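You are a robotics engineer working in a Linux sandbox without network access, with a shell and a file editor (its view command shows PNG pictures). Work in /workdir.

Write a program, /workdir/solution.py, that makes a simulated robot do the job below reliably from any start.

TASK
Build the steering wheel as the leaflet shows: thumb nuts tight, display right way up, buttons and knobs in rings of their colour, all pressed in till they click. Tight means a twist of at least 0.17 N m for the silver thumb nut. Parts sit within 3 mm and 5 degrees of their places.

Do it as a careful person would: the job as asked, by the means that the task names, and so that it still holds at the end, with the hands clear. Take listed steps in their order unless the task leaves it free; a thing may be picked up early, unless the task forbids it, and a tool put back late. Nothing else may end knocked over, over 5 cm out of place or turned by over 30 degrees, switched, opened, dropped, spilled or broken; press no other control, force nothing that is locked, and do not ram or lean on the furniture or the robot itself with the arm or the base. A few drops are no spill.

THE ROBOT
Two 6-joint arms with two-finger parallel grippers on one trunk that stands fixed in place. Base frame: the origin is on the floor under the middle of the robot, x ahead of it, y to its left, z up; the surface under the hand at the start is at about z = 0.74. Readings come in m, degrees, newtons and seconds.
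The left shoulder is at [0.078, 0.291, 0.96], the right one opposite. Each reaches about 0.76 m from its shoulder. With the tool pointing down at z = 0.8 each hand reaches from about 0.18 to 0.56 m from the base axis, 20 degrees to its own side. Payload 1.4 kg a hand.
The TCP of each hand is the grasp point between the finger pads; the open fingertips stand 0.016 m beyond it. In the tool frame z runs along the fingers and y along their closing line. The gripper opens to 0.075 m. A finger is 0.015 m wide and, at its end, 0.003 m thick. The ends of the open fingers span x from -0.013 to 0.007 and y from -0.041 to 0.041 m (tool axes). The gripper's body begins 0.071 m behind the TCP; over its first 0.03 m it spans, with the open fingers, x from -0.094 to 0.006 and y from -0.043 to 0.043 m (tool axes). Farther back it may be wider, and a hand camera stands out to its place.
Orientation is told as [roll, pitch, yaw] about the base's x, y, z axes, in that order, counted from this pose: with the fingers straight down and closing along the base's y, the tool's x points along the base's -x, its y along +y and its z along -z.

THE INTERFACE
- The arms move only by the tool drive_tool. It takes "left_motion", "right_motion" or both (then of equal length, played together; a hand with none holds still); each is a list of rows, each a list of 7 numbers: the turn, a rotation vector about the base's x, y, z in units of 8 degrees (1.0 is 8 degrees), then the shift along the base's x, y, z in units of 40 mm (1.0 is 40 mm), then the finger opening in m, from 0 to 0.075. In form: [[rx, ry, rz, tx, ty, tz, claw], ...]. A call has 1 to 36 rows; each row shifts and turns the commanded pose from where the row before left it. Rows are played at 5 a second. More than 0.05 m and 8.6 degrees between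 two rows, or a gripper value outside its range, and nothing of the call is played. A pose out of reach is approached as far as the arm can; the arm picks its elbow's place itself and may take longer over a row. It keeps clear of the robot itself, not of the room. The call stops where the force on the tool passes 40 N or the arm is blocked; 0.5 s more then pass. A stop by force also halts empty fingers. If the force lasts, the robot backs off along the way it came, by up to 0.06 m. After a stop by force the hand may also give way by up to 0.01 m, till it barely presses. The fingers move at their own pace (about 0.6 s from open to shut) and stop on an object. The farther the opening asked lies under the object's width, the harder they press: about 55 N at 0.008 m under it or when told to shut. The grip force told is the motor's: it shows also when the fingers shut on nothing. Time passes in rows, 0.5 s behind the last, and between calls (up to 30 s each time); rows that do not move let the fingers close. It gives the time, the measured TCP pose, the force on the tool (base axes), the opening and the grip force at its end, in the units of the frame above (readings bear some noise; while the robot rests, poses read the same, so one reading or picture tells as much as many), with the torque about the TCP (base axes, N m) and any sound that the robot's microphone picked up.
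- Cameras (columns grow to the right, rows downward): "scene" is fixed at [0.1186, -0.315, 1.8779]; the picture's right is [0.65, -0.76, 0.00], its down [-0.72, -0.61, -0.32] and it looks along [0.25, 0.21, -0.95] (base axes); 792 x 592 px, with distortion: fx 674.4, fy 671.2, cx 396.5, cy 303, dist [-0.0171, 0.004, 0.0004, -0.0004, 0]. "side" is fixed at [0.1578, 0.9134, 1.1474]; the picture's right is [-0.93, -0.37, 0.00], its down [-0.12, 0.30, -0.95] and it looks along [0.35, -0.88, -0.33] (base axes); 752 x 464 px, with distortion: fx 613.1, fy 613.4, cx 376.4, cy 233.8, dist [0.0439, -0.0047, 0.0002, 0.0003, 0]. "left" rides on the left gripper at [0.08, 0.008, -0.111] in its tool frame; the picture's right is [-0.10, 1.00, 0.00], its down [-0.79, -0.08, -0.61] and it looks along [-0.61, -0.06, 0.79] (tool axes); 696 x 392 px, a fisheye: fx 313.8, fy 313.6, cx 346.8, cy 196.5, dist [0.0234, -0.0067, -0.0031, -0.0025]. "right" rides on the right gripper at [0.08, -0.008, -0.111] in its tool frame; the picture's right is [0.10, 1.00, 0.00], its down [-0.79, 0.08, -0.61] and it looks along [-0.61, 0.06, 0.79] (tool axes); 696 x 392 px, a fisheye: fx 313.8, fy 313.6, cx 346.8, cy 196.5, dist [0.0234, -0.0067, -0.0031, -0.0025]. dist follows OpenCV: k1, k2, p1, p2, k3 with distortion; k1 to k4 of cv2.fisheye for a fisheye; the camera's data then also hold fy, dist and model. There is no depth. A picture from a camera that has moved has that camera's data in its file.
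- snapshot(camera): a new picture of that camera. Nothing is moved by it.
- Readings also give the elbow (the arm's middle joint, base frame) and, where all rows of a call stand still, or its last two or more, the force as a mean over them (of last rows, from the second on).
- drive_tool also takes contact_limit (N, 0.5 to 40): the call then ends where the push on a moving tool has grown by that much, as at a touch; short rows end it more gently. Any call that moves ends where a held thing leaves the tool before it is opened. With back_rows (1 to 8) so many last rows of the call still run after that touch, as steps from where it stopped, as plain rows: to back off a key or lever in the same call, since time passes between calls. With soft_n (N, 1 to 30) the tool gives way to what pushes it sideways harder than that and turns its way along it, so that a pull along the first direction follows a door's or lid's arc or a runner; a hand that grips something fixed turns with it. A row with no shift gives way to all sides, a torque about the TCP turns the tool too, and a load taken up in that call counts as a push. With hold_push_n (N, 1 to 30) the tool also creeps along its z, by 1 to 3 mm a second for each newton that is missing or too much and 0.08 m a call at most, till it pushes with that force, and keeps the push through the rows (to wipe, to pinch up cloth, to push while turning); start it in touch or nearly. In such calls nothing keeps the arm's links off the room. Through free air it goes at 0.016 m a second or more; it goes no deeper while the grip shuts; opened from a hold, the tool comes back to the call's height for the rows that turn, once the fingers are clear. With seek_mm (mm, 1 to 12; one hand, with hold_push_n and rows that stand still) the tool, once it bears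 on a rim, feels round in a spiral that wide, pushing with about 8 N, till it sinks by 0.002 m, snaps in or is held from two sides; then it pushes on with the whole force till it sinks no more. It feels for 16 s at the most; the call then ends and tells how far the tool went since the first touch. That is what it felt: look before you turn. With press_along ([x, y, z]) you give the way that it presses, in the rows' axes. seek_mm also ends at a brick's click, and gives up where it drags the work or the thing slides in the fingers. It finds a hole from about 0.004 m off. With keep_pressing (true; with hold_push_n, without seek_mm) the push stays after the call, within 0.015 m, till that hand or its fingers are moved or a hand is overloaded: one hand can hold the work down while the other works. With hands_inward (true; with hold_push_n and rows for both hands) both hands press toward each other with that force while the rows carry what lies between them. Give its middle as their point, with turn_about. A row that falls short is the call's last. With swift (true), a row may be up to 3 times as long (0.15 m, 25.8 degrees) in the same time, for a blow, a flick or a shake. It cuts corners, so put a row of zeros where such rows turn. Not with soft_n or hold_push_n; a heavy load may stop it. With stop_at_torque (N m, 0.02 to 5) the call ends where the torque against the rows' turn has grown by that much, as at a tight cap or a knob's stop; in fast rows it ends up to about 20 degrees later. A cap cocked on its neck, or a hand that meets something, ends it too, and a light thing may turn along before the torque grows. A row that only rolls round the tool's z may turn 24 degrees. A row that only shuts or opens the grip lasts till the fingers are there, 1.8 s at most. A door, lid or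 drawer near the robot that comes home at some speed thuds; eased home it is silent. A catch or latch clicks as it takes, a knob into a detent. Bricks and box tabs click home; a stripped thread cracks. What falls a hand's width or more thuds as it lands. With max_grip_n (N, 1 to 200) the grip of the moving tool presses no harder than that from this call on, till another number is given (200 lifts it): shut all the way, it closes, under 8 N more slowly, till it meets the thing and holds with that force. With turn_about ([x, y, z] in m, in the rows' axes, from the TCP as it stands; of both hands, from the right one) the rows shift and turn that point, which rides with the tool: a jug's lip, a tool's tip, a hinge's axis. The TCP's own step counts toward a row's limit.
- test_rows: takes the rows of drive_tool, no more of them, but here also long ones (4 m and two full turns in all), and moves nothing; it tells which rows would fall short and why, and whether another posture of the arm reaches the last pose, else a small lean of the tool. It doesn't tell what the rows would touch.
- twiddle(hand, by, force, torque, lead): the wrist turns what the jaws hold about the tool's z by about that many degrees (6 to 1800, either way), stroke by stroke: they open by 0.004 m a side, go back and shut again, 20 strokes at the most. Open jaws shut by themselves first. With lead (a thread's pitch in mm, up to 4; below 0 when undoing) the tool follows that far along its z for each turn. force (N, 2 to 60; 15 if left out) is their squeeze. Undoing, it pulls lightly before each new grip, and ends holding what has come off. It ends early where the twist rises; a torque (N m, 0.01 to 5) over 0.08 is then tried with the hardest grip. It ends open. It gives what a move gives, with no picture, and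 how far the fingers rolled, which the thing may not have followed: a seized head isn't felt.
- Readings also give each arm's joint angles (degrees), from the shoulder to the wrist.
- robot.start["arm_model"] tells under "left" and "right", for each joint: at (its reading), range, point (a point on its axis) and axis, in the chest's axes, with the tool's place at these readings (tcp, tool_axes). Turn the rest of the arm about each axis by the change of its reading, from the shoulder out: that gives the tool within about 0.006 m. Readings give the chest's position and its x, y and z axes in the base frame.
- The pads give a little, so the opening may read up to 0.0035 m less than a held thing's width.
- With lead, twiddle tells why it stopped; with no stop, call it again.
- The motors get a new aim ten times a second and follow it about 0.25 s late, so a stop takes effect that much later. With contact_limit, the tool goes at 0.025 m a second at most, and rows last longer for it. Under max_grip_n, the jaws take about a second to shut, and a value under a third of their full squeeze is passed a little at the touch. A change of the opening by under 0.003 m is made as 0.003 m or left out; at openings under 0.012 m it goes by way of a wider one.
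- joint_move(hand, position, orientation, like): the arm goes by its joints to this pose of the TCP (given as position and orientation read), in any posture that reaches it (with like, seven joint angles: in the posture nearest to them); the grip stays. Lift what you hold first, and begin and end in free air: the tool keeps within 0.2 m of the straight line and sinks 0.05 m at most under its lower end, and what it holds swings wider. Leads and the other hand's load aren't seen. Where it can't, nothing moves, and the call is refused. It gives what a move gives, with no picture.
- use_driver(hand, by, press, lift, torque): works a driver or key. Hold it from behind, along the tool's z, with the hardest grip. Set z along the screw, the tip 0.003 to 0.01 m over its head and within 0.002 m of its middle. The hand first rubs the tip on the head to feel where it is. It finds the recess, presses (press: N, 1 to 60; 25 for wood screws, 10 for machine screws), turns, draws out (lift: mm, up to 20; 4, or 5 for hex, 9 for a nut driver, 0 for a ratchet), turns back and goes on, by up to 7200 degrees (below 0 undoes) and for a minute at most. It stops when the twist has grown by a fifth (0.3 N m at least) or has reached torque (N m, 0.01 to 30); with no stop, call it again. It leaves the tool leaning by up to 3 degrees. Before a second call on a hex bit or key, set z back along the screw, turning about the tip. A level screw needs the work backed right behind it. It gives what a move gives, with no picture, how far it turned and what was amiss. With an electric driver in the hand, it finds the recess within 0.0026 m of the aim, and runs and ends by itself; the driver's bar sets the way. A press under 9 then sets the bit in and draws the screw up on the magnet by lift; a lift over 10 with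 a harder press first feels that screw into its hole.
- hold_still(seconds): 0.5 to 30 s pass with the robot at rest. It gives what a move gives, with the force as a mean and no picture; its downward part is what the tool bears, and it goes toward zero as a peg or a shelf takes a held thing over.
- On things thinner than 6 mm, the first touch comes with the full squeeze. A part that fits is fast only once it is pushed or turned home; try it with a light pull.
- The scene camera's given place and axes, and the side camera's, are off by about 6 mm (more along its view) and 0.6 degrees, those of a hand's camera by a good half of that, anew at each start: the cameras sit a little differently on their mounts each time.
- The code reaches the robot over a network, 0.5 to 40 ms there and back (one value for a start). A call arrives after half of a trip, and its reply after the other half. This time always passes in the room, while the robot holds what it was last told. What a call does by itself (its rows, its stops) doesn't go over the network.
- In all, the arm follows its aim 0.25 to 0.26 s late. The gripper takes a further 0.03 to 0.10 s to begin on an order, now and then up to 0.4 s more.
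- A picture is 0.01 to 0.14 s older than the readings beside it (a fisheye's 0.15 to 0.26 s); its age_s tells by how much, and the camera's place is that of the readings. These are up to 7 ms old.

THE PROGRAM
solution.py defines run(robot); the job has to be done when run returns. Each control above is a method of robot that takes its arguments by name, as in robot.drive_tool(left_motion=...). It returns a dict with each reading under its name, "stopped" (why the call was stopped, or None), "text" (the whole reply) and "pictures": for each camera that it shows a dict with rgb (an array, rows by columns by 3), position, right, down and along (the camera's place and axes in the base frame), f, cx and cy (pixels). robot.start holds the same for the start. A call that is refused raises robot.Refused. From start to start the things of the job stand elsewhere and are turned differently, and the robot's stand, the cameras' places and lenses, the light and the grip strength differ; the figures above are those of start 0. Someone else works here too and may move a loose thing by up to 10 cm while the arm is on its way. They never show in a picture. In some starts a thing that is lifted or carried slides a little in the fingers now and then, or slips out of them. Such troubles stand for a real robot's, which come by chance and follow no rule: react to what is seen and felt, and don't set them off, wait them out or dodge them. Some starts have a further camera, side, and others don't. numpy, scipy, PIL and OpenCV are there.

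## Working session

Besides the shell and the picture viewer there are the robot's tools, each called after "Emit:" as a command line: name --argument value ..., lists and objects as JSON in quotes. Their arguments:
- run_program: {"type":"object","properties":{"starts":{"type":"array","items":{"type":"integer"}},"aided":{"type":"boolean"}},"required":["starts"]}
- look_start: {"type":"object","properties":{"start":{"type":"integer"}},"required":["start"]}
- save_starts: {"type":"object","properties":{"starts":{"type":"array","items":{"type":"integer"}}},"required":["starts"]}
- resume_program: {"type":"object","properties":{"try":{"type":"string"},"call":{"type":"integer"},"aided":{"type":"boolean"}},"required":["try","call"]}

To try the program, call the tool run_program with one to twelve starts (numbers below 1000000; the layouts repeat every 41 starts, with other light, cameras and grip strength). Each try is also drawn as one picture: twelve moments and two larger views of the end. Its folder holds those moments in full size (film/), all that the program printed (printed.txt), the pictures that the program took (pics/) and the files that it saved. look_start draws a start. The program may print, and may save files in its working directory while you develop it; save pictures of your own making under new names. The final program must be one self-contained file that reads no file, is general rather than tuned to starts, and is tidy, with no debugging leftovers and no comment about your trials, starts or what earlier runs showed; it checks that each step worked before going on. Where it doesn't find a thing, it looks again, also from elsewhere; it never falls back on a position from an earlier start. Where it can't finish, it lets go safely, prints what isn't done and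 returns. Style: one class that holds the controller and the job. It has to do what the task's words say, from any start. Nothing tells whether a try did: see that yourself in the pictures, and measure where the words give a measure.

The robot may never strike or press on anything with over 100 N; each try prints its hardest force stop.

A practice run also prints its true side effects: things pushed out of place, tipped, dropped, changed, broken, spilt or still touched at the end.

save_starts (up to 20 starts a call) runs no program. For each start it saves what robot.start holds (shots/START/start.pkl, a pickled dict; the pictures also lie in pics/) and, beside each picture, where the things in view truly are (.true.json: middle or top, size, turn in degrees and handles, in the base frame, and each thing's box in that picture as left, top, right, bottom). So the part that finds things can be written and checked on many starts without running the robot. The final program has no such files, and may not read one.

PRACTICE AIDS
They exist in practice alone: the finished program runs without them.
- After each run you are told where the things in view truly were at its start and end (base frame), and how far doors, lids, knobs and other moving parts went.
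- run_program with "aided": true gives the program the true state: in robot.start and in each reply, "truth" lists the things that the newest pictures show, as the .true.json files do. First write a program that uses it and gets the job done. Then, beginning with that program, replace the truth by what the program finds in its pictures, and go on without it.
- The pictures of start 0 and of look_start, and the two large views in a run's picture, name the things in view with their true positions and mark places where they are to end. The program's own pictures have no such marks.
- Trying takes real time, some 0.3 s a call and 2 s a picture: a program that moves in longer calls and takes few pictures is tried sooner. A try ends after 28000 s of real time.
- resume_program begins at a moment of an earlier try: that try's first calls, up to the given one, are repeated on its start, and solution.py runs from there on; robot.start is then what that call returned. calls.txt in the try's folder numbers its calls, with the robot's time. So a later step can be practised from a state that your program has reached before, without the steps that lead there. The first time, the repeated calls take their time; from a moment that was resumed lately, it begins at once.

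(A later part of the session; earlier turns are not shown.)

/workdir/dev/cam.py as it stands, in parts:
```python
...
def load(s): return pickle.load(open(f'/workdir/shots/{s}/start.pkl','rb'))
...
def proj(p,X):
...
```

```bash
cd /workdir; cat > dev/kin.py <<'E'
import numpy as np
from scipy.spatial.transform import Rotation as Rot
DOWN=np.diag([-1.,1.,-1.])
def rot(v): return Rot.from_rotvec(v).as_matrix()
def rx(a): return rot([np.radians(a),0,0])
def ry(a): return rot([0,np.radians(a),0])
def rz(a): return rot([0,0,np.radians(a)])
def pose(R,p):
    T=np.eye(4); T[:3,:3]=R; T[:3,3]=p; return T
def tool(yaw,pitch,roll=0): return rz(yaw)@ry(-pitch)@rx(roll)@DOWN
def read(r,h):
    return pose(Rot.from_euler('xyz',r[h+'_orientation'],degrees=True).as_matrix()@DOWN,r[h+'_position'])
def ik(h,T):
    s=1 if h=='left' else -1
    R=T[:3,:3]; z=R[:,2]
    W=T[:3,3]-0.1663*z-0.044*R[:,0]-[0.06,0.3*s,0.96]
    az=np.arctan2(W[1],W[0]); Rl=rz(-np.degrees(az))@R; z=Rl[:,2]
    side=np.arcsin(np.clip(z[1],-1,1)); pit=np.arctan2(-z[2],z[0])
    u=np.hypot(W[0],W[1])-0.02-0.074*np.cos(pit); v=W[2]+0.074*np.sin(pit)
    d=np.hypot(u,v); a,b=0.264,np.hypot(.245,.06)
    c=np.clip((d*d-a*a-b*b)/(2*a*b),-1,1); bend=np.arccos(c)
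    q2=np.arctan2(u,v)-np.arctan2(b*np.sin(bend),a+b*np.cos(bend))
    q4=bend+np.arctan2(.06,.245)
    q5=pit-q2-(q4-np.pi/2)
    M=(rot([0,pit,0])@rot([0,0,side])).T@Rl
    roll=np.arctan2(M[2,1],M[1,1])
    return np.degrees([-s*az,q2,q4,q5,np.pi/2+s*side,-s*roll]),a+b-d
if __name__=='__main__':
    from cam import load
    for s in (0,1,5):
        d=load(s)
        for h in ('left','right'): print(ik(h,read(d,h)),d[h+'_joint angles'])
E
cd dev; python3 kin.py
cat > /workdir/dev/ex.py <<'E'
import sys; sys.path.insert(0,'/workdir/dev')
from kin import *
import pickle
class Ex:
    def __init__(s,robot):
        s.r=robot; s.last=robot.start; s.cmd={h:read(s.last,h) for h in('left','right')}; s.g={h:s.last[h+'_grip_width'] for h in s.cmd}; s.log=[]
        s.g={h:min(max(v,0),0.075) for h,v in s.g.items()}
    def rows(s,h,T,g=None,step=0.04,ang=7.5,A=None):
        A=s.cmd[h] if A is None else A; w=Rot.from_matrix(T[:3,:3]@A[:3,:3].T).as_rotvec(degrees=True); d=T[:3,3]-A[:3,3]
        n=int(max(1,np.ceil(np.linalg.norm(w)/ang),np.ceil(np.linalg.norm(d)/step)))
        if g is not None: s.g[h]=g
        return [[*map(float,w/8/n),*map(float,d/0.04/n),float(s.g[h])]]*n
    def go(s,h,T,g=None,step=0.04,ang=7.5,settle=2,**kw):
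        rows=s.rows(h,T,g,step,ang)+[[0,0,0,0,0,0,float(s.g[h])]]*settle
        for i in range(0,len(rows),36):
            s.last=s.r.drive_tool(**{h+'_motion':rows[i:i+36]},**kw)
            if s.last['stopped']: break
        s.cmd[h]=T.copy(); M=read(s.last,h)
        e=(M[:3,3]-T[:3,3])*1000; w=Rot.from_matrix(M[:3,:3]@T[:3,:3].T).as_rotvec(degrees=True)
        print(h,np.round(T[:3,3],3),'err',np.round(e,1),np.round(w,1),'q',s.last[h+'_joint angles'],'F',s.last[h+'_contact_force'],'slack %.3f'%ik(h,T)[1],s.last['stopped'] or '', [v for k,v in s.last.items() if 'short' in k or 'sound' in k or 'note' in k] or '')
        if s.last['stopped'] or np.linalg.norm(e)>20: s.cmd[h]=M
        return s.last
    def snap(s,c,tag=''):
        r=s.r.snapshot(camera=c); p=r['pictures'][c]
        s.log.append(dict(tag=tag,cam=c,pic=p,read={k:v for k,v in s.last.items() if k not in('pictures','text','truth')},truth=r.get('truth')))
        return p
    def save(s): pickle.dump(s.log,open('log.pkl','wb'))
E
cat > /workdir/solution.py <<'E'
import sys; sys.path.insert(0,'/workdir/dev')
from ex import *
def run(robot):
    e=Ex(robot)
    # gripper profile seen by the other hand and by the side camera
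    e.go('left',pose(tool(0,0),[0.35,0.40,0.99]))
    e.snap('side','prof'); e.go('left',e.cmd['left'],g=0.0); e.snap('side','prof')
    e.go('left',pose(tool(-90,0),[0.35,0.40,0.95]),g=0.075); e.snap('side','prof')
    e.go('left',pose(tool(-90,30),[0.35,0.22,0.95]))
    e.go('right',pose(tool(0,0),[0.35,0.02,0.90])); e.snap('left','prof')
    e.go('right',e.cmd['right'],g=0.0); e.snap('left','prof')
    e.go('left',pose(tool(-90,50),[0.33,0.14,0.93])); e.snap('left','prof')
    e.go('right',pose(tool(0,0),[0.35,0.02,0.93])); e.snap('left','prof')
    e.go('left',pose(tool(-90,30),[0.35,0.3,0.95]))
    e.go('left',pose(tool(0,0),[0.3,0.40,0.99]))
    # jig
    for yaw,pit,p in [(0,0,(0.43,-0.06,0.86)),(0,0,(0.43,-0.14,0.86)),(0,0,(0.42,0.03,0.86)),(0,-20,(0.38,-0.06,0.9)),(0,20,(0.46,-0.02,0.84)),(40,10,(0.45,-0.08,0.84)),(80,10,(0.47,-0.11,0.84)),(-40,10,(0.44,0.0,0.85)),(-70,0,(0.46,0.0,0.85)),(0,0,(0.35,-0.05,0.82)),(0,35,(0.42,-0.05,0.82))]:
        e.go('right',pose(tool(yaw,pit),p)); e.snap('right','jig')
    # leaflet
    for yaw,pit,p in [(0,25,(0.58,-0.15,0.93)),(0,25,(0.58,-0.05,0.93)),(0,15,(0.57,-0.15,0.86)),(0,15,(0.56,-0.03,0.86))]:
        e.go('right',pose(tool(yaw,pit),p)); e.snap('right','leaf')
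    # reach
    for x in (0.5,0.53,0.545,0.56,0.58):
        e.go('right',pose(tool(0,0),(x,-0.3,0.85)))
    for x in (0.62,0.66,0.68,0.70,0.72):
        e.go('right',pose(tool(0,30),(x,-0.42,0.85)))
    e.save()
E
```

```text
(array([27.30904983,  9.12320965, 92.12889426, 78.34547233, 90.08975013,
       26.60838558]), np.float64(0.11602288392096277)) [27.3, 9.1, 0.0, 92.1, 78.3, 90.1, 26.6]
(array([30.35916493, 14.62633316, 85.37679701, 79.56367632, 90.24968895,
       29.95822101]), np.float64(0.09752207276957059)) [30.4, 14.6, 0.0, 85.4, 79.6, 90.2, 30.0]
(array([-3.55631526e-03,  4.13283282e+00,  9.77356548e+01,  7.83293945e+01,
        9.03014012e+01, -4.03559440e-01]), np.float64(0.13244252283439145)) [0.0, 4.2, 0.0, 97.7, 78.4, 90.3, -0.5]
(array([-59.36223257,   1.87707149, 100.26158852,  77.69033528,
        90.10371799, -58.76238735]), np.float64(0.1401419121937798)) [-59.4, 1.9, 0.0, 100.2, 77.8, 90.1, -58.8]
(array([25.78632328,  6.60785894, 95.01836291, 77.93745126, 89.54215567,
       25.18701941]), np.float64(0.12436779978129164)) [25.8, 6.6, 0.0, 95.0, 78.0, 89.6, 25.2]
(array([-31.23128803,   4.92774124,  97.06967207,  78.19311206,
        90.46227633, -30.73156662]), np.float64(0.1304433770979308)) [-31.2, 5.0, 0.0, 97.0, 78.2, 90.5, -30.7]
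```

Emit:
run_program --starts '[0]'

```text
start 0: the program ran to its end; ended at 59 s after 57 calls; force stops 0; side effects: none; picture: runs/006_start0/film.png
truly, at the start (base frame, m): shift paddle bar middle [0.327, 0.292, 0.764], turned -74.0 degrees; wheel spacer middle [0.337, -0.379, 0.747], turned -5.0 degrees; steering wheel plate middle [0.522, 0.268, 0.764], turned -104.0 degrees; clamp plate middle [0.229, -0.356, 0.744], turned -53.0 degrees; silver thumb nut middle [0.353, 0.045, 0.746], turned 146.0 degrees; silver thumb nut middle [0.361, -0.024, 0.746], turned -61.0 degrees; silver thumb nut middle [0.375, -0.159, 0.746], turned -78.0 degrees; red push button middle [0.213, -0.041, 0.749], turned 163.0 degrees; yellow push button middle [0.338, 0.093, 0.749], turned -95.0 degrees; white push button middle [0.343, -0.082, 0.749], turned -3.0 degrees; green push button middle [0.252, -0.003, 0.749], turned 5.0 degrees; orange push button middle [0.35, -0.272, 0.749], turned 16.0 degrees; blue push button middle [0.288, -0.021, 0.758], turned -90.0 degrees; purple rotary knob middle [0.46, -0.385, 0.755], turned -90.0 degrees; gold rotary knob middle [0.536, -0.503, 0.751], turned -2.0 degrees; dash display middle [0.527, -0.415, 0.756], turned -90.0 degrees
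truly, at the end (base frame, m): shift paddle bar middle [0.327, 0.292, 0.764], turned -74.0 degrees; wheel spacer middle [0.337, -0.379, 0.747], turned -5.0 degrees; steering wheel plate middle [0.522, 0.268, 0.764], turned -104.0 degrees; clamp plate middle [0.229, -0.356, 0.744], turned -53.0 degrees; silver thumb nut middle [0.353, 0.045, 0.746], turned 146.0 degrees; silver thumb nut middle [0.361, -0.024, 0.746], turned -61.0 degrees; silver thumb nut middle [0.375, -0.159, 0.746], turned -78.0 degrees; red push button middle [0.213, -0.041, 0.749], turned 163.0 degrees; yellow push button middle [0.338, 0.093, 0.749], turned -95.0 degrees; white push button middle [0.343, -0.082, 0.749], turned -3.0 degrees; green push button middle [0.252, -0.003, 0.749], turned 5.0 degrees; orange push button middle [0.35, -0.272, 0.749], turned 16.0 degrees; blue push button middle [0.288, -0.021, 0.758], turned -90.0 degrees; purple rotary knob middle [0.46, -0.385, 0.755], turned -90.0 degrees; gold rotary knob middle [0.536, -0.503, 0.751], turned -2.0 degrees; dash display middle [0.527, -0.415, 0.756], turned -90.0 degrees
0, 56.2, 67.3, 99.4, 75.3] F [-2.5, -1.7, -1.0] slack 0.033  
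right [0.46 0.   0.85] err [0.4 2.6 2.3] [ 0.1 -1.4  1.1] q [32.4, 54.6, 0.0, 53.7, 70.5, 90.6, 101.2] F [-0.2, -0.8, 0.8] slack 0.029  
right [ 0.35 -0.05  0.82] err [-1.1  1.6  0.1] [ 0.2 -0.1  0.2] q [37.1, 39.2, 0.0, 89.0, 51.7, 89.9, 36.8] F [2.5, 1.6, -0.6] slack 0.107  
right [ 0.42 -0.05  0.82] err [-3.9  3.1 -1.8] [0.4 0.8 0.8] q [40.0, 29.3, 0.0, 109.4, 13.4, 110.6, 34.3] F [1.2, 0.8, -0.2] slack 0.169  
right [ 0.58 -0.15  0.93] err [1.7 3.2 2.5] [ 0.6 -1.2  0.5] q [17.2, 53.4, 0.0, 38.9, 62.3, 96.7, 15.3] F [-3.0, -1.8, -0.6] slack 0.010  
right [ 0.58 -0.05  0.93] err [  2.  -57.    2.9] [ 1.2 -1.2  1.7] q [21.1, 64.5, 0.0, 17.2, 73.1, 97.4, 18.0] F [-1.8, -0.3, 0.3] slack -0.026  
right [ 0.57 -0.15  0.86] err [-1.4 -3.7  1. ] [-1.1  0.2 -1.1] q [16.4, 67.8, 0.0, 25.7, 72.7, 95.4, 16.7] F [-2.2, -0.5, -0.1] slack 0.003  
right [ 0.56 -0.03  0.86] err [   9.  -110.     1.3] [-0.9 -0.2 -0.2] q [17.7, 71.5, 0.0, 18.2, 76.0, 95.4, 17.1] F [-1.2, -0.9, 0.4] slack -0.034  
right [ 0.5  -0.3   0.85] err [-7.2 -0.6 -6.7] [-0.4  1.1 -0.8] q [0.0, 53.3, 0.0, 58.5, 69.3, 90.4, 0.8] F [-1.0, -0.1, -0.6] slack 0.034  
right [ 0.53 -0.3   0.85] err [-5.4  0.4 -2.8] [-0.4  0.5 -0.7] q [0.1, 64.9, 0.0, 35.4, 80.2, 90.4, 0.8] F [-3.8, -0.5, -0.9] slack 0.005  
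right [ 0.545 -0.3    0.85 ] err [ 1.   0.4 -4.1] [-0.3 -2.6 -0.7] q [0.1, 71.9, 0.0, 21.4, 84.1, 90.4, 0.8] F [-2.4, -0.5, 0.2] slack -0.009  
right [ 0.56 -0.3   0.85] err [-8.2  0.6 -5.9] [-0.3 -3.8 -0.6] q [0.1, 73.3, 0.0, 18.8, 84.1, 90.4, 0.8] F [-0.2, -0.1, -0.2] slack -0.024  
right [ 0.58 -0.3   0.85] err [-27.2   1.2  -6.3] [-0.3 -3.9 -0.6] q [0.2, 73.8, 0.0, 18.0, 84.3, 90.4, 0.7] F [-1.7, 0.4, 0.1] slack -0.043  
right [ 0.62 -0.42  0.85] err [-20.   -0.5   1. ] [-0.1  5.3 -0.2] q [-13.2, 57.5, 0.0, 49.5, 48.9, 84.7, -11.9] F [3.3, -0.6, 0.7] slack 0.029  
right [ 0.66 -0.42  0.85] err [-4.2 -0.4  6.6] [-0.7 -1.7  0.6] q [-12.3, 74.1, 0.0, 17.8, 57.0, 83.8, -11.4] F [-1.1, 0.0, 0.7] slack -0.009  
right [ 0.68 -0.42  0.85] err [-28.5   0.6   2.1] [-0.4 -0.4  0.5] q [-12.3, 74.1, 0.0, 18.4, 57.7, 83.8, -11.4] F [-0.8, 0.0, 1.2] slack -0.028  
right [ 0.7  -0.42  0.85] err [-47.7   0.5   3.6] [-0.4 -0.7  0.6] q [-12.3, 74.1, 0.0, 18.1, 57.7, 83.8, -11.4] F [-1.2, 1.0, 0.0] slack -0.047  
right [ 0.72 -0.42  0.85] err [-67.7   0.5   3.6] [-0.4 -0.7  0.6] q [-12.3, 74.1, 0.0, 18.1, 57.7, 83.8, -11.4] F [-1.4, 0.2, 1.3] slack -0.066
```

```bash
cd /workdir; cut -c1-170 runs/006_start0/printed.txt | head -18; cat > dev/sheet.py <<'E'
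import pickle,sys,cv2,numpy as np
def sheet(ims,cols,out,scale=1,labels=None):
    h=max(i.shape[0] for i in ims); w=max(i.shape[1] for i in ims); rows=(len(ims)+cols-1)//cols
    S=np.zeros((rows*h,cols*w,3),np.uint8)
    for k,i in enumerate(ims): S[k//cols*h:k//cols*h+i.shape[0],k%cols*w:k%cols*w+i.shape[1]]=i
    S=cv2.resize(S,None,fx=scale,fy=scale,interpolation=cv2.INTER_CUBIC if scale>1 else cv2.INTER_AREA)[:,:,::-1].copy()
    for k in range(len(ims)): cv2.putText(S,str(labels[k] if labels else k),(int(k%cols*w*scale)+3,int(k//cols*h*scale)+16),0,0.55,(0,255,255),1,cv2.LINE_AA)
    cv2.imwrite(out,S)
def bright(im,g=0.65): return (255*(im/255.)**g).astype(np.uint8)
if __name__=='__main__':
    L=pickle.load(open(sys.argv[1]+'/log.pkl','rb')); I=[i for i,l in enumerate(L) if l['tag']==sys.argv[2]]
    sheet([bright(L[i]['pic']['rgb'],0.8) for i in I],int(sys.argv[3]),'/workdir/v/a.png',float(sys.argv[4]),I)
E
python3 dev/sheet.py runs/006_start0 prof 3 0.8
```

```text
left [0.35 0.4  0.99] err [ 0.3  0.4 -1.6] [ 0.3 -0.5  0.7] q [-16.7, 16.5, 0.0, 83.7, 79.2, 90.2, -16.0] F [-1.6, 0.3, -1.7] slack 0.091  
left [0.35 0.4  0.99] err [ 0.6  0.9 -1.5] [ 0.3 -0.4  0.6] q [-16.8, 16.7, 0.0, 83.4, 79.5, 90.1, -16.1] F [-1.7, -0.2, -0.5] slack 0.091  
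left [0.35 0.4  0.95] err [-1.7  0.7  0.1] [-0.   0.7  0.8] q [-11.0, 5.9, 0.0, 105.2, 69.6, 90.2, -100.2] F [1.3, 0.7, 0.5] slack 0.157  
left [0.35 0.22 0.95] err [-2.8  2.2 -3. ] [ 0.6  0.2 -0.2] q [6.8, 3.4, 0.0, 108.5, 64.5, 60.8, -82.4] F [1.3, -0.3, 1.1] slack 0.164  
right [0.35 0.02 0.9 ] err [ 0.1  3.2 -1.1] [ 0.4 -0.4  0.4] q [44.1, 46.2, 0.0, 58.3, 75.0, 90.0, 43.6] F [-2.5, -2.2, -0.8] slack 0.038  
right [0.35 0.02 0.9 ] err [ 0.6  3.3 -1. ] [ 0.3 -0.4  0.3] q [44.0, 46.3, 0.0, 58.0, 75.1, 90.0, 43.7] F [-1.9, -2.4, -0.7] slack 0.038  
left [0.33 0.14 0.93] err [-2.4  2.  -1.8] [ 0.9  0.1 -0.1] q [12.9, -0.4, 0.0, 123.2, 43.0, 42.5, -70.8] F [1.6, -0.4, -0.4] slack 0.217  
right [0.35 0.02 0.93] err [ 0.8  2.2 -0.1] [ 0.4 -0.4  0.3] q [43.9, 46.7, 0.0, 50.4, 82.3, 90.0, 43.7] F [-1.5, -1.5, -1.0] slack 0.026  
left [0.35 0.3  0.95] err [ 0.8 -0.1  0.3] [-0.4  0.1  0.5] q [-9.0, 6.6, 0.0, 104.6, 73.8, 60.0, -99.7] F [-2.2, -0.4, -0.3] slack 0.154  
left [0.3  0.4  0.99] err [ 2.6 -0.2  0.3] [-0.3 -0.5 -0.7] q [-19.4, 6.4, 0.0, 95.4, 77.8, 89.5, -20.1] F [-2.0, -1.3, -1.6] slack 0.126  
right [ 0.43 -0.06  0.86] err [-2.7 -1.4  1.7] [-0.3  0.1 -0.5] q [30.1, 50.9, 0.0, 58.5, 70.8, 90.2, 30.7] F [-3.4, -1.5, 0.0] slack 0.037  
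right [ 0.43 -0.14  0.86] err [-2.  -1.5 -2.9] [-0.5  0.4 -0.5] q [21.1, 42.5, 0.0, 74.5, 63.6, 90.3, 21.6] F [2.2, 0.9, -0.2] slack 0.070  
right [0.42 0.03 0.86] err [ 8.5 -3.6 -1.1] [ 1.5 -2.   0.7] q [38.4, 71.2, 0.0, 19.9, 86.4, 90.1, 37.7] F [-1.0, -1.3, 0.8] slack -0.005  
right [ 0.38 -0.06  0.9 ] err [ 24.8  45.6 -30. ] [ -0.7 -13.3  -0.6] q [35.1, 62.8, 0.0, 35.8, 87.2, 86.6, 35.6] F [2.9, 2.4, 0.2] slack 0.009  
right [ 0.46 -0.02  0.84] err [-0.3  2.8 -1. ] [0.4 0.8 0.5] q [36.0, 46.9, 0.0, 70.4, 46.7, 100.7, 34.0] F [1.8, 1.5, 0.0] slack 0.065  
right [ 0.45 -0.08  0.84] err [1.3 4.9 1.1] [1.2 0.4 0.5] q [29.7, 45.0, 0.0, 72.7, 52.1, 86.9, -10.4] F [-0.7, -0.7, -0.7] slack 0.069  
right [ 0.47 -0.11  0.84] err [0.7 2.6 3.8] [-0.1  0.   0.1] q [26.6, 45.6, 0.0, 71.0, 57.5, 82.0, -53.1] F [-1.5, -0.4, 0.6] slack 0.066  
right [0.44 0.   0.85] err [-0.2  4.6  3.2] [ 1.1 -1.   1.5] q [37.0, 52.6, 0.0, 56.2, 67.3, 99.4, 75.3] F [-2.5, -1.7, -1.0] slack 0.033  
```

View /workdir/v/a.png

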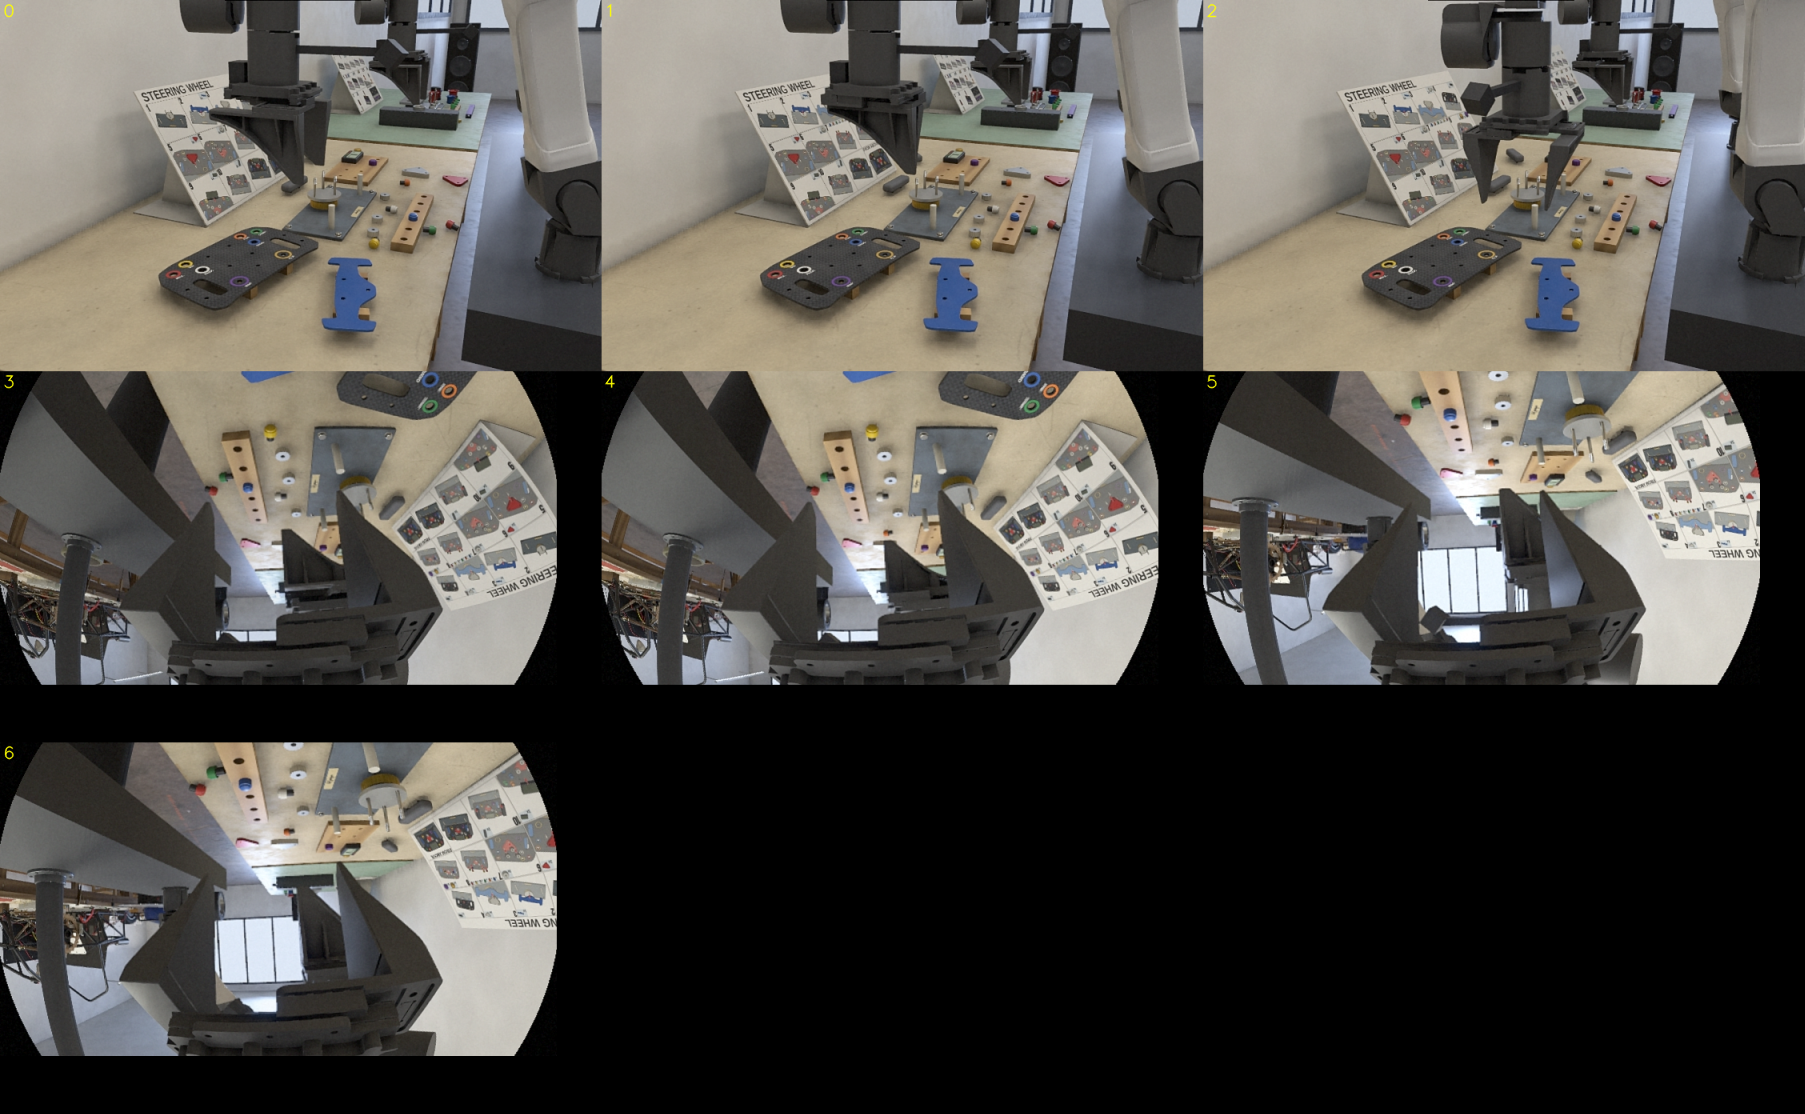

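```bash
cd /workdir/dev; cat > g1.py <<'E'
from cam import *; from kin import *; from sheet import *
L=pickle.load(open('../runs/006_start0/log.pkl','rb'))
def plane(p,T,o,a,b,ra,rb,res=0.0004):
    A=np.arange(*ra,res);B=np.arange(*rb,res)
    X=np.array(o)+A[None,:,None]*np.array(a)+B[:,None,None]*np.array(b)
    uv=proj(p,X@T[:3,:3].T+T[:3,3]).astype(np.float32)
    im=bright(cv2.remap(p['rgb'],uv[...,0],uv[...,1],cv2.INTER_CUBIC),0.55).copy()
    for v in np.arange(np.ceil(ra[0]/.02)*.02,ra[1],.02):
        for w in np.arange(np.ceil(rb[0]/.02)*.02,rb[1],.02):
            cv2.circle(im,(int((v-ra[0])/res),int((w-rb[0])/res)),4 if abs(v)+abs(w)<1e-6 else 1,(255,0,0),-1)
    return im
if __name__=='__main__':
  ims=[plane(L[1]['pic'],read(L[1]['read'],'left'),(0,0.005,0),(1,0,0),(0,0,1),(-.12,.12),(-.2,.03)),
  plane(L[2]['pic'],read(L[2]['read'],'left'),(0.005,0,0),(0,1,0),(0,0,1),(-.12,.12),(-.2,.03)),
  plane(L[6]['pic'],read(L[6]['read'],'right'),(0,0.003,0),(1,0,0),(0,0,1),(-.12,.12),(-.2,.03))]
  sheet(ims,3,'../v/a.png')
E
python3 g1.py; cp ../v/a.png ../v/b.png; python3 sheet.py ../runs/006_start0 jig 3 0.9
```

```text
(no output)
```

View /workdir/v/b.png

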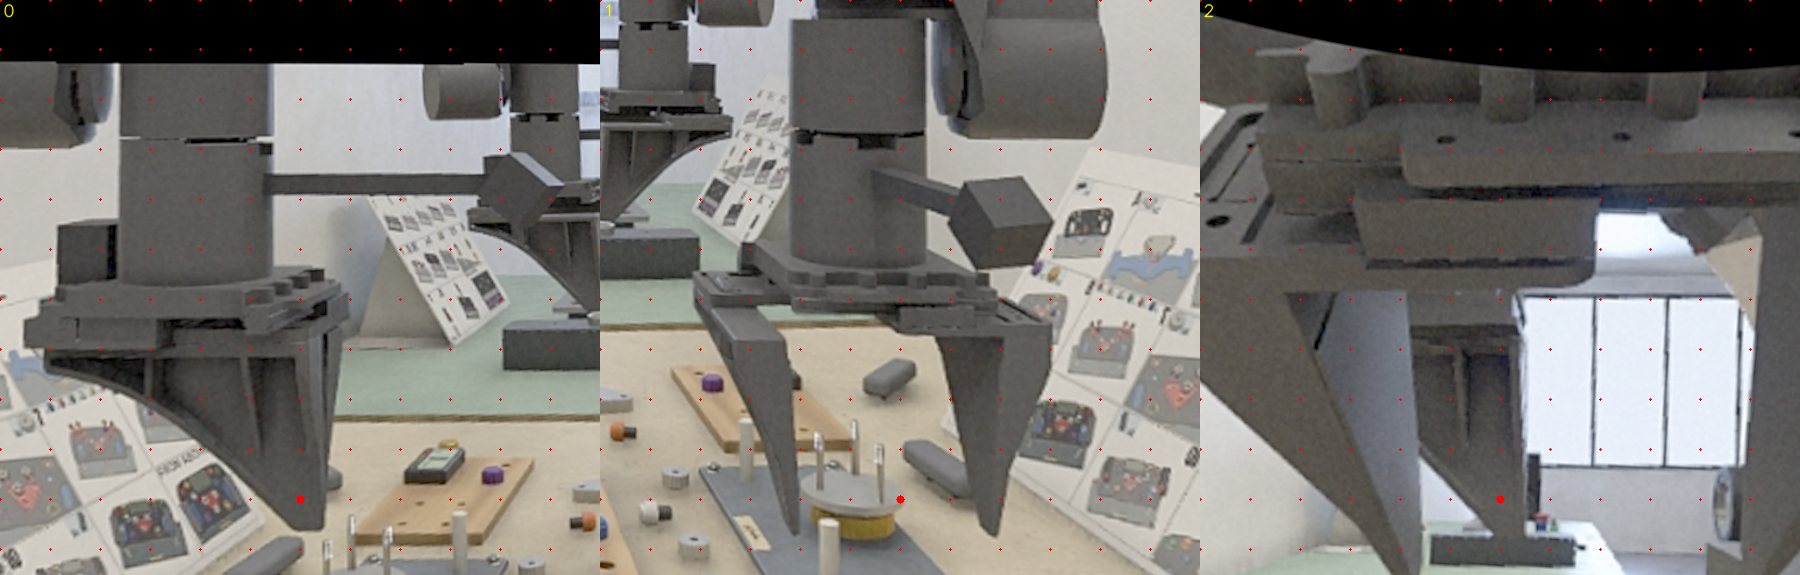

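View /workdir/v/a.png

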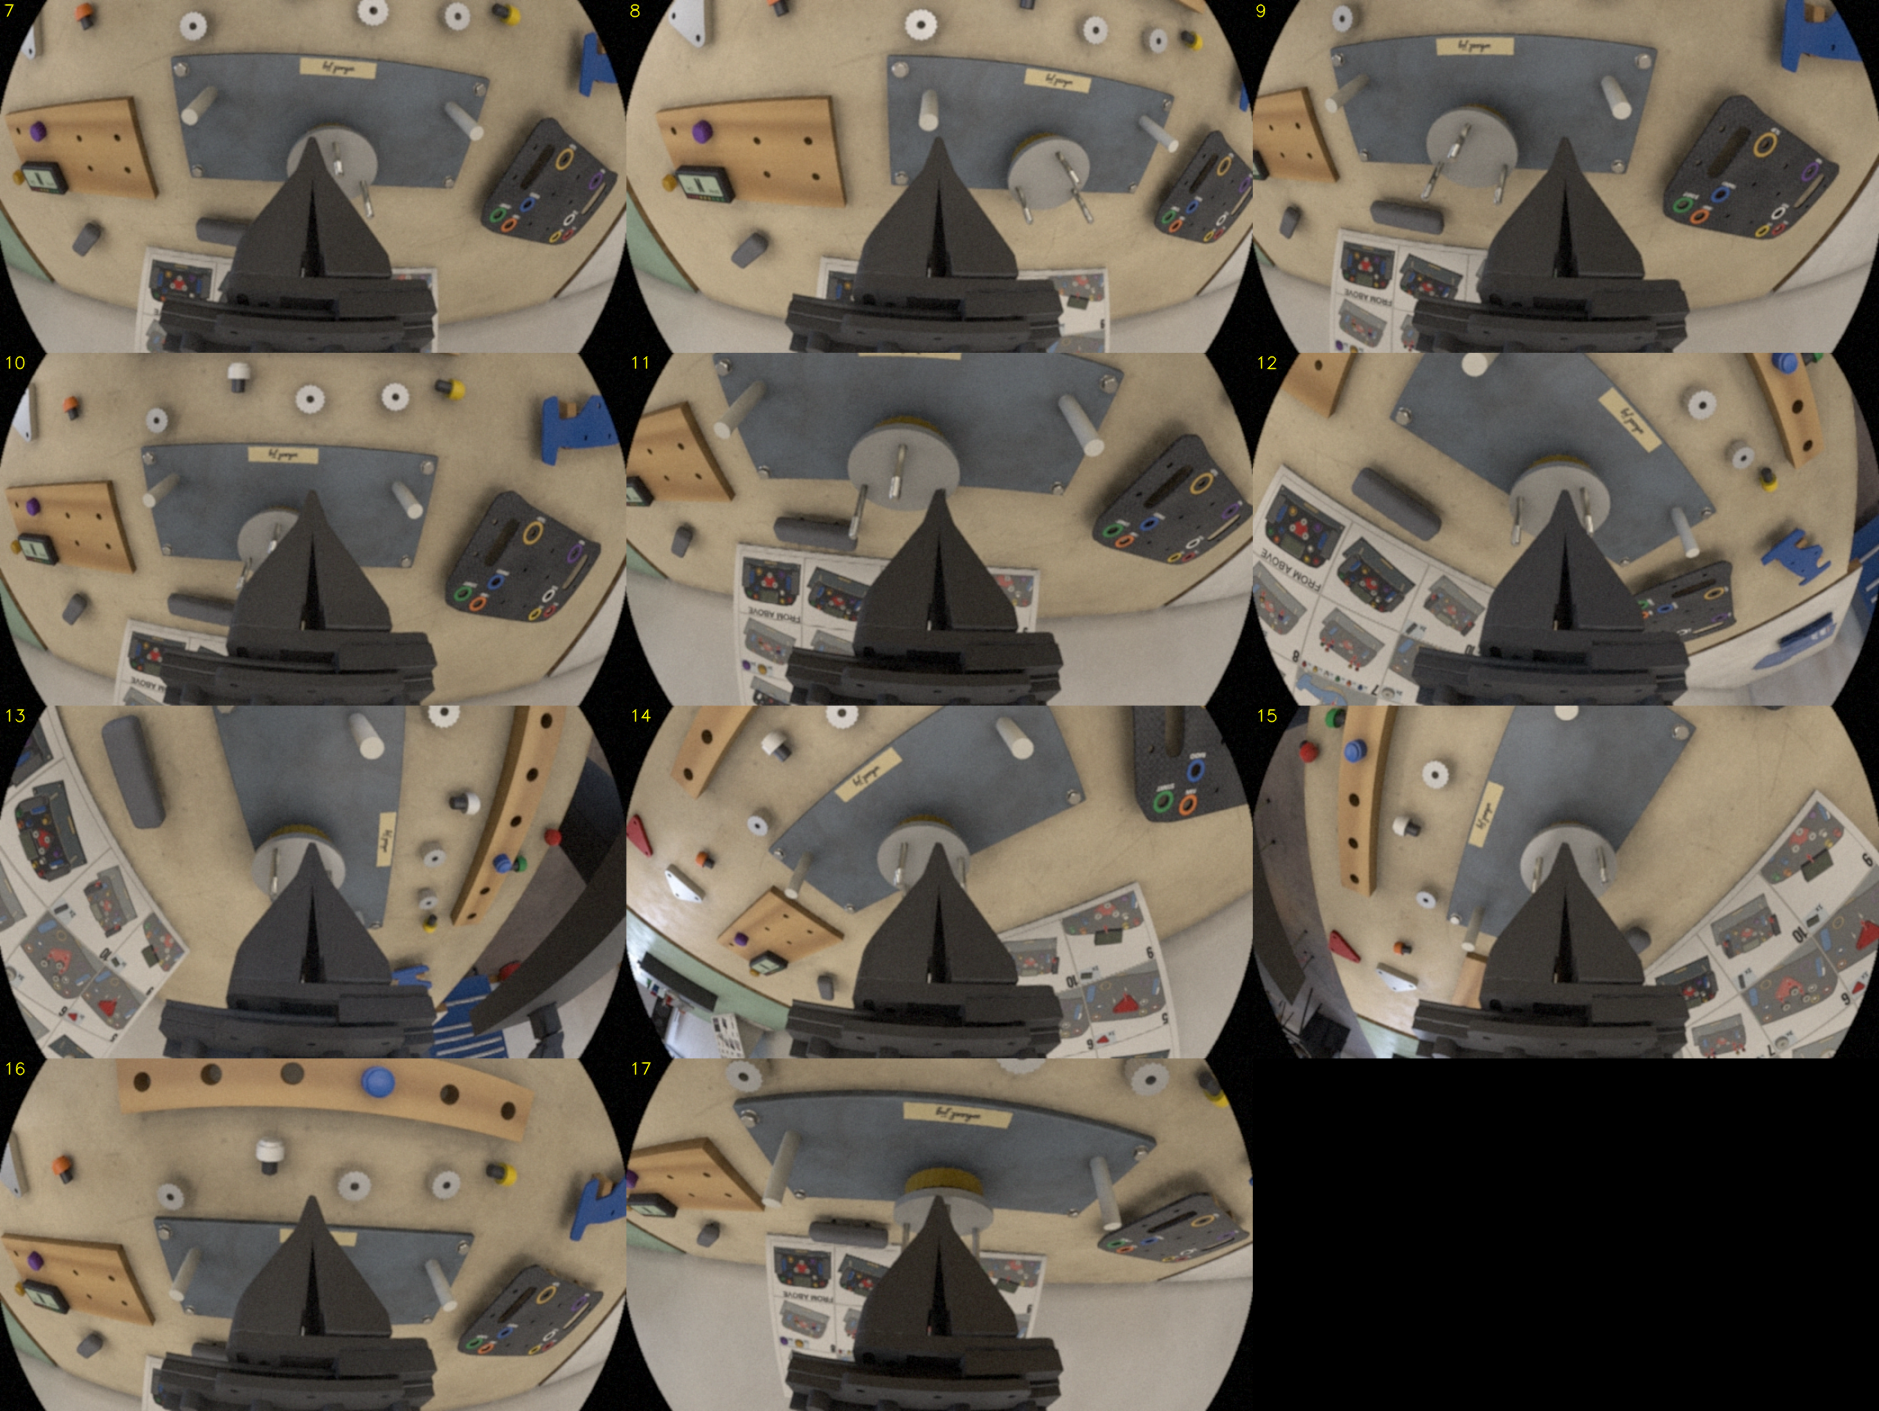

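```bash
cd /workdir; cat > /workdir/solution.py <<'E'
import sys; sys.path.insert(0,'/workdir/dev')
from ex import *
def run(robot):
    e=Ex(robot)
    def v(h,tag,L):
        for yaw,pit,p in L:
            T=pose(tool(yaw,pit),p); q,sl=ik(h,T)
            if sl<0.003 or abs(q[3])>85 or abs(q[5])>115: print('skip',tag,yaw,pit,p,np.round(q),sl); continue
            e.go(h,T,settle=3); e.snap(h,tag)
    e.go('left',pose(tool(0,0),[0.3,0.35,0.95]))
    v('left','wheel',[(-14,0,(0.52,0.27,0.86)),(-14,0,(0.50,0.27,0.90)),(-14,0,(0.53,0.33,0.80)),(-14,0,(0.52,0.19,0.80)),(-14,15,(0.58,0.33,0.80)),(-14,15,(0.57,0.17,0.80)),(-14,10,(0.56,0.25,0.81)),(-80,0,(0.50,0.24,0.84)),(60,0,(0.50,0.28,0.84)),(-14,35,(0.46,0.28,0.80))])
    v('left','bar',[(0,0,(0.40,0.29,0.86)),(16,-20,(0.33,0.29,0.82)),(16,0,(0.35,0.30,0.80)),(16,-30,(0.33,0.29,0.80)),(-60,0,(0.34,0.27,0.81)),(70,0,(0.34,0.31,0.81)),(16,35,(0.33,0.29,0.80))])
    v('left','jig',[(-30,0,(0.42,0.08,0.87)),(-30,10,(0.47,0.0,0.85)),(0,20,(0.48,-0.01,0.85)),(-70,15,(0.48,-0.03,0.85)),(-100,0,(0.46,0.0,0.85)),(-30,35,(0.49,-0.03,0.845))])
    v('left','btn',[(0,0,(0.36,0.09,0.85)),(0,0,(0.345,0.09,0.77)),(0,-25,(0.34,0.09,0.78)),(0,30,(0.34,0.09,0.785)),(0,20,(0.355,0.045,0.775)),(0,0,(0.3,-0.0,0.80))])
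    e.go('left',pose(tool(0,0),[0.3,0.1,0.9])); e.go('left',pose(tool(0,0),[0.25,0.45,0.95]))
    v('right','jig',[(0,0,(0.40,-0.05,0.88)),(0,10,(0.47,-0.03,0.86)),(30,0,(0.45,-0.05,0.85)),(30,25,(0.49,-0.03,0.845)),(80,10,(0.475,-0.04,0.845)),(0,35,(0.49,-0.04,0.845)),(-50,0,(0.46,-0.06,0.85))])
    v('right','tri',[(0,0,(0.35,-0.30,0.85)),(0,0,(0.345,-0.379,0.785)),(0,-30,(0.337,-0.379,0.78)),(0,30,(0.337,-0.379,0.785)),(70,0,(0.337,-0.379,0.785)),(90,0,(0.26,-0.356,0.82)),(90,0,(0.235,-0.356,0.78)),(90,-25,(0.229,-0.356,0.78)),(90,25,(0.229,-0.356,0.785))])
    v('right','disp',[(0,0,(0.40,-0.39,0.85)),(0,0,(0.465,-0.385,0.79)),(0,30,(0.46,-0.385,0.79)),(0,0,(0.525,-0.415,0.795)),(0,30,(0.527,-0.415,0.795)),(-70,0,(0.527,-0.415,0.795)),(-70,35,(0.527,-0.415,0.795)),(-30,10,(0.536,-0.503,0.785)),(-70,42,(0.536,-0.503,0.78))])
    v('right','grip',[(0,20,(0.60,-0.40,0.83)),(0,30,(0.64,-0.42,0.79)),(-30,35,(0.64,-0.42,0.79)),(0,20,(0.58,-0.2,0.83)),(30,25,(0.59,-0.14,0.80)),(60,20,(0.58,-0.14,0.80))])
    e.save()
E
```

```text
(no output)
```

Emit:
run_program --starts '[0]' --aided true

```text
start 0: the program ran to its end; ended at 139 s after 117 calls; force stops 0; side effects: none; picture: runs/007_start0/film.png
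truly, at the start (base frame, m): shift paddle bar middle [0.327, 0.292, 0.764], turned -74.0 degrees; wheel spacer middle [0.337, -0.379, 0.747], turned -5.0 degrees; steering wheel plate middle [0.522, 0.268, 0.764], turned -104.0 degrees; clamp plate middle [0.229, -0.356, 0.744], turned -53.0 degrees; silver thumb nut middle [0.353, 0.045, 0.746], turned 146.0 degrees; silver thumb nut middle [0.361, -0.024, 0.746], turned -61.0 degrees; silver thumb nut middle [0.375, -0.159, 0.746], turned -78.0 degrees; red push button middle [0.213, -0.041, 0.749], turned 163.0 degrees; yellow push button middle [0.338, 0.093, 0.749], turned -95.0 degrees; white push button middle [0.343, -0.082, 0.749], turned -3.0 degrees; green push button middle [0.252, -0.003, 0.749], turned 5.0 degrees; orange push button middle [0.35, -0.272, 0.749], turned 16.0 degrees; blue push button middle [0.288, -0.021, 0.758], turned -90.0 degrees; purple rotary knob middle [0.46, -0.385, 0.755], turned -90.0 degrees; gold rotary knob middle [0.536, -0.503, 0.751], turned -2.0 degrees; dash display middle [0.527, -0.415, 0.756], turned -90.0 degrees
truly, at the end (base frame, m): shift paddle bar middle [0.327, 0.292, 0.764], turned -74.0 degrees; wheel spacer middle [0.337, -0.379, 0.747], turned -5.0 degrees; steering wheel plate middle [0.522, 0.268, 0.764], turned -104.0 degrees; clamp plate middle [0.229, -0.356, 0.744], turned -53.0 degrees; silver thumb nut middle [0.348, 0.044, 0.746], turned 146.0 degrees; silver thumb nut middle [0.361, -0.024, 0.746], turned -61.0 degrees; silver thumb nut middle [0.375, -0.159, 0.746], turned -78.0 degrees; red push button middle [0.213, -0.041, 0.749], turned 163.0 degrees; yellow push button middle [0.338, 0.093, 0.749], turned -95.0 degrees; white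 push button middle [0.343, -0.082, 0.749], turned -3.0 degrees; green push button middle [0.252, -0.003, 0.749], turned 5.0 degrees; orange push button middle [0.35, -0.272, 0.749], turned 16.0 degrees; blue push button middle [0.288, -0.021, 0.758], turned -90.0 degrees; purple rotary knob middle [0.466, -0.39, 0.755], turned -87.0 degrees; gold rotary knob middle [0.536, -0.503, 0.751], turned -2.0 degrees; dash display middle [0.537, -0.417, 0.756], turned -86.0 degrees
 -2.3] [-0.7 -0.5 -0.8] q [-2.9, 1.3, 0.0, 157.4, 20.8, 90.7, -92.1] F [0.3, -0.5, 1.0] slack 0.350  
right [ 0.229 -0.356  0.78 ] err [-2.9  1.6 -3. ] [6.7 0.1 0.5] q [13.5, 9.3, 0.0, 157.9, 17.1, 107.8, -76.3] F [0.1, -0.5, 1.0] slack 0.346  
skip tri 90 25 (0.229, -0.356, 0.785) [ -27.    6.  149.   37.   68. -119.] 0.31942034976523004
right [ 0.4  -0.39  0.85] err [ 0.7 -0.3 -0.9] [-1.3 -6.3  0.2] q [-13.3, 26.5, 0.0, 101.4, 45.6, 89.8, -13.5] F [-2.2, 0.2, 0.8] slack 0.120  
right [ 0.465 -0.385  0.79 ] err [-3.9 -0.3  1.3] [-0.9 -5.8  0.2] q [-10.9, 44.1, 0.0, 86.7, 43.3, 89.8, -11.0] F [-2.2, 0.4, -0.2] slack 0.074  
right [ 0.46  -0.385  0.79 ] err [-4.   0.3 -4.6] [-0.5 -5.1 -0.6] q [-13.8, 26.3, 0.0, 125.9, -6.6, 82.9, -11.1] F [1.2, 0.1, -0.8] slack 0.202  
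right [ 0.525 -0.415  0.795] err [2.1 0.8 0.3] [-0.3 -6.8 -0.9] q [-13.1, 60.1, 0.0, 55.6, 57.6, 88.8, -12.0] F [-2.8, 0.9, -0.2] slack 0.009  
right [ 0.527 -0.415  0.795] err [-2.4 -0.6 -2.2] [-0.6 -5.1 -1.1] q [-15.5, 37.2, 0.0, 104.5, 4.1, 82.2, -12.2] F [0.4, 0.0, 0.5] slack 0.129  
right [ 0.527 -0.415  0.795] err [0.3 0.4 0.4] [-6.  -1.7  0.1] q [-16.2, 59.3, 0.0, 57.2, 60.2, 95.3, 53.6] F [-3.2, 1.4, 0.3] slack 0.024  
right [ 0.527 -0.415  0.795] err [-2.   3.1 -1.2] [-5.1 -1.3 -0.3] q [-5.4, 44.0, 0.0, 91.0, 25.7, 126.0, 58.4] F [0.5, 0.7, -0.6] slack 0.103  
right [ 0.536 -0.503  0.785] err [-0.9 -1.4  1.3] [-4.1 -5.5 -1.2] q [-22.9, 59.3, 0.0, 59.6, 44.6, 93.1, 7.7] F [-3.5, 1.6, 0.4] slack 0.012  
right [ 0.536 -0.503  0.78 ] err [-1.4  1.2 -0.5] [-5.2 -1.5 -0.3] q [-14.5, 48.1, 0.0, 91.7, 9.0, 127.7, 44.8] F [-0.8, -0.5, 1.1] slack 0.102  
right [ 0.6  -0.4   0.83] err [ 0.6 -1.7  1.1] [-1.1 -6.5 -1.2] q [-11.0, 54.4, 0.0, 60.4, 38.9, 86.5, -9.1] F [-3.5, 1.1, 0.9] slack 0.015  
right [ 0.64 -0.42  0.79] err [-4.2 -1.   0.3] [-0.6 -5.5 -1.2] q [-12.9, 59.5, 0.0, 63.2, 22.3, 83.6, -9.9] F [-1.7, -1.0, 0.1] slack 0.021  
right [ 0.64 -0.42  0.79] err [-3.2  1.4 -5.1] [-2.9 -4.3 -0. ] q [-9.0, 57.8, 0.0, 69.8, 14.1, 103.7, 16.2] F [2.9, -0.8, -0.7] slack 0.038  
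right [ 0.58 -0.2   0.83] err [ 1.3 -0.6 -0.8] [-0.8 -6.5 -1.2] q [11.9, 49.7, 0.0, 69.3, 35.2, 96.4, 11.4] F [-2.5, 0.0, -0.7] slack 0.034  
right [ 0.59 -0.14  0.8 ] err [-3.5 -2.7 -0.3] [ 2.  -5.  -1.4] q [15.8, 53.2, 0.0, 71.2, 25.9, 84.1, -11.4] F [-1.3, -1.1, 0.3] slack 0.037  
right [ 0.58 -0.14  0.8 ] err [ 0.7 -0.3  1.7] [ 4.6 -4.2 -1.1] q [14.8, 58.9, 0.0, 57.9, 43.1, 73.0, -41.2] F [-3.1, 0.0, 0.3] slack 0.015
```

```bash
cd /workdir; grep -n -B3 -A1 "0.229 -0.356" runs/007_start0/printed.txt | cut -c1-190 | head -8; grep skip runs/007_start0/printed.txt | cut -c1-100; python3 dev/sheet.py runs/007_start0 wheel 3 0.9; cp v/a.png v/b.png;  python3 dev/sheet.py runs/007_start0 disp 3 0.9
```

```text
44-right [ 0.337 -0.379  0.785] err [-2.1  0.8 -1.7] [-0.9 -0.6 -1. ] q [-6.9, 21.3, 0.0, 128.8, 29.1, 90.8, -75.9] F [-1.4, -1.1, 1.1] slack 0.234  
45-right [ 0.26  -0.356  0.82 ] err [-2.6  0.7 -2.7] [-0.8 -1.1 -0.9] q [-2.6, -3.3, 0.0, 148.5, 33.8, 90.7, -91.8] F [1.5, -0.2, 0.3] slack 0.310  
46-right [ 0.235 -0.356  0.78 ] err [-2.7  1.1 -2.3] [-0.7 -0.5 -0.8] q [-2.9, 1.3, 0.0, 157.4, 20.8, 90.7, -92.1] F [0.3, -0.5, 1.0] slack 0.350  
47:right [ 0.229 -0.356  0.78 ] err [-2.9  1.6 -3. ] [6.7 0.1 0.5] q [13.5, 9.3, 0.0, 157.9, 17.1, 107.8, -76.3] F [0.1, -0.5, 1.0] slack 0.346  
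48-skip tri 90 25 (0.229, -0.356, 0.785) [ -27.    6.  149.   37.   68. -119.] 0.31942034976523004
skip jig -70 15 (0.48, -0.03, 0.85) [ 38.  71.  22.  75.  82. -31.] 0.0011985564894468892
skip jig -100 0 (0.46, 0.0, 0.85) [ 41.  75.  14.  91.  90. -59.] -0.001781230125177946
skip tri 90 25 (0.229, -0.356, 0.785) [ -27.    6.  149.   37.   68. -119.] 0.31942034976523004
```

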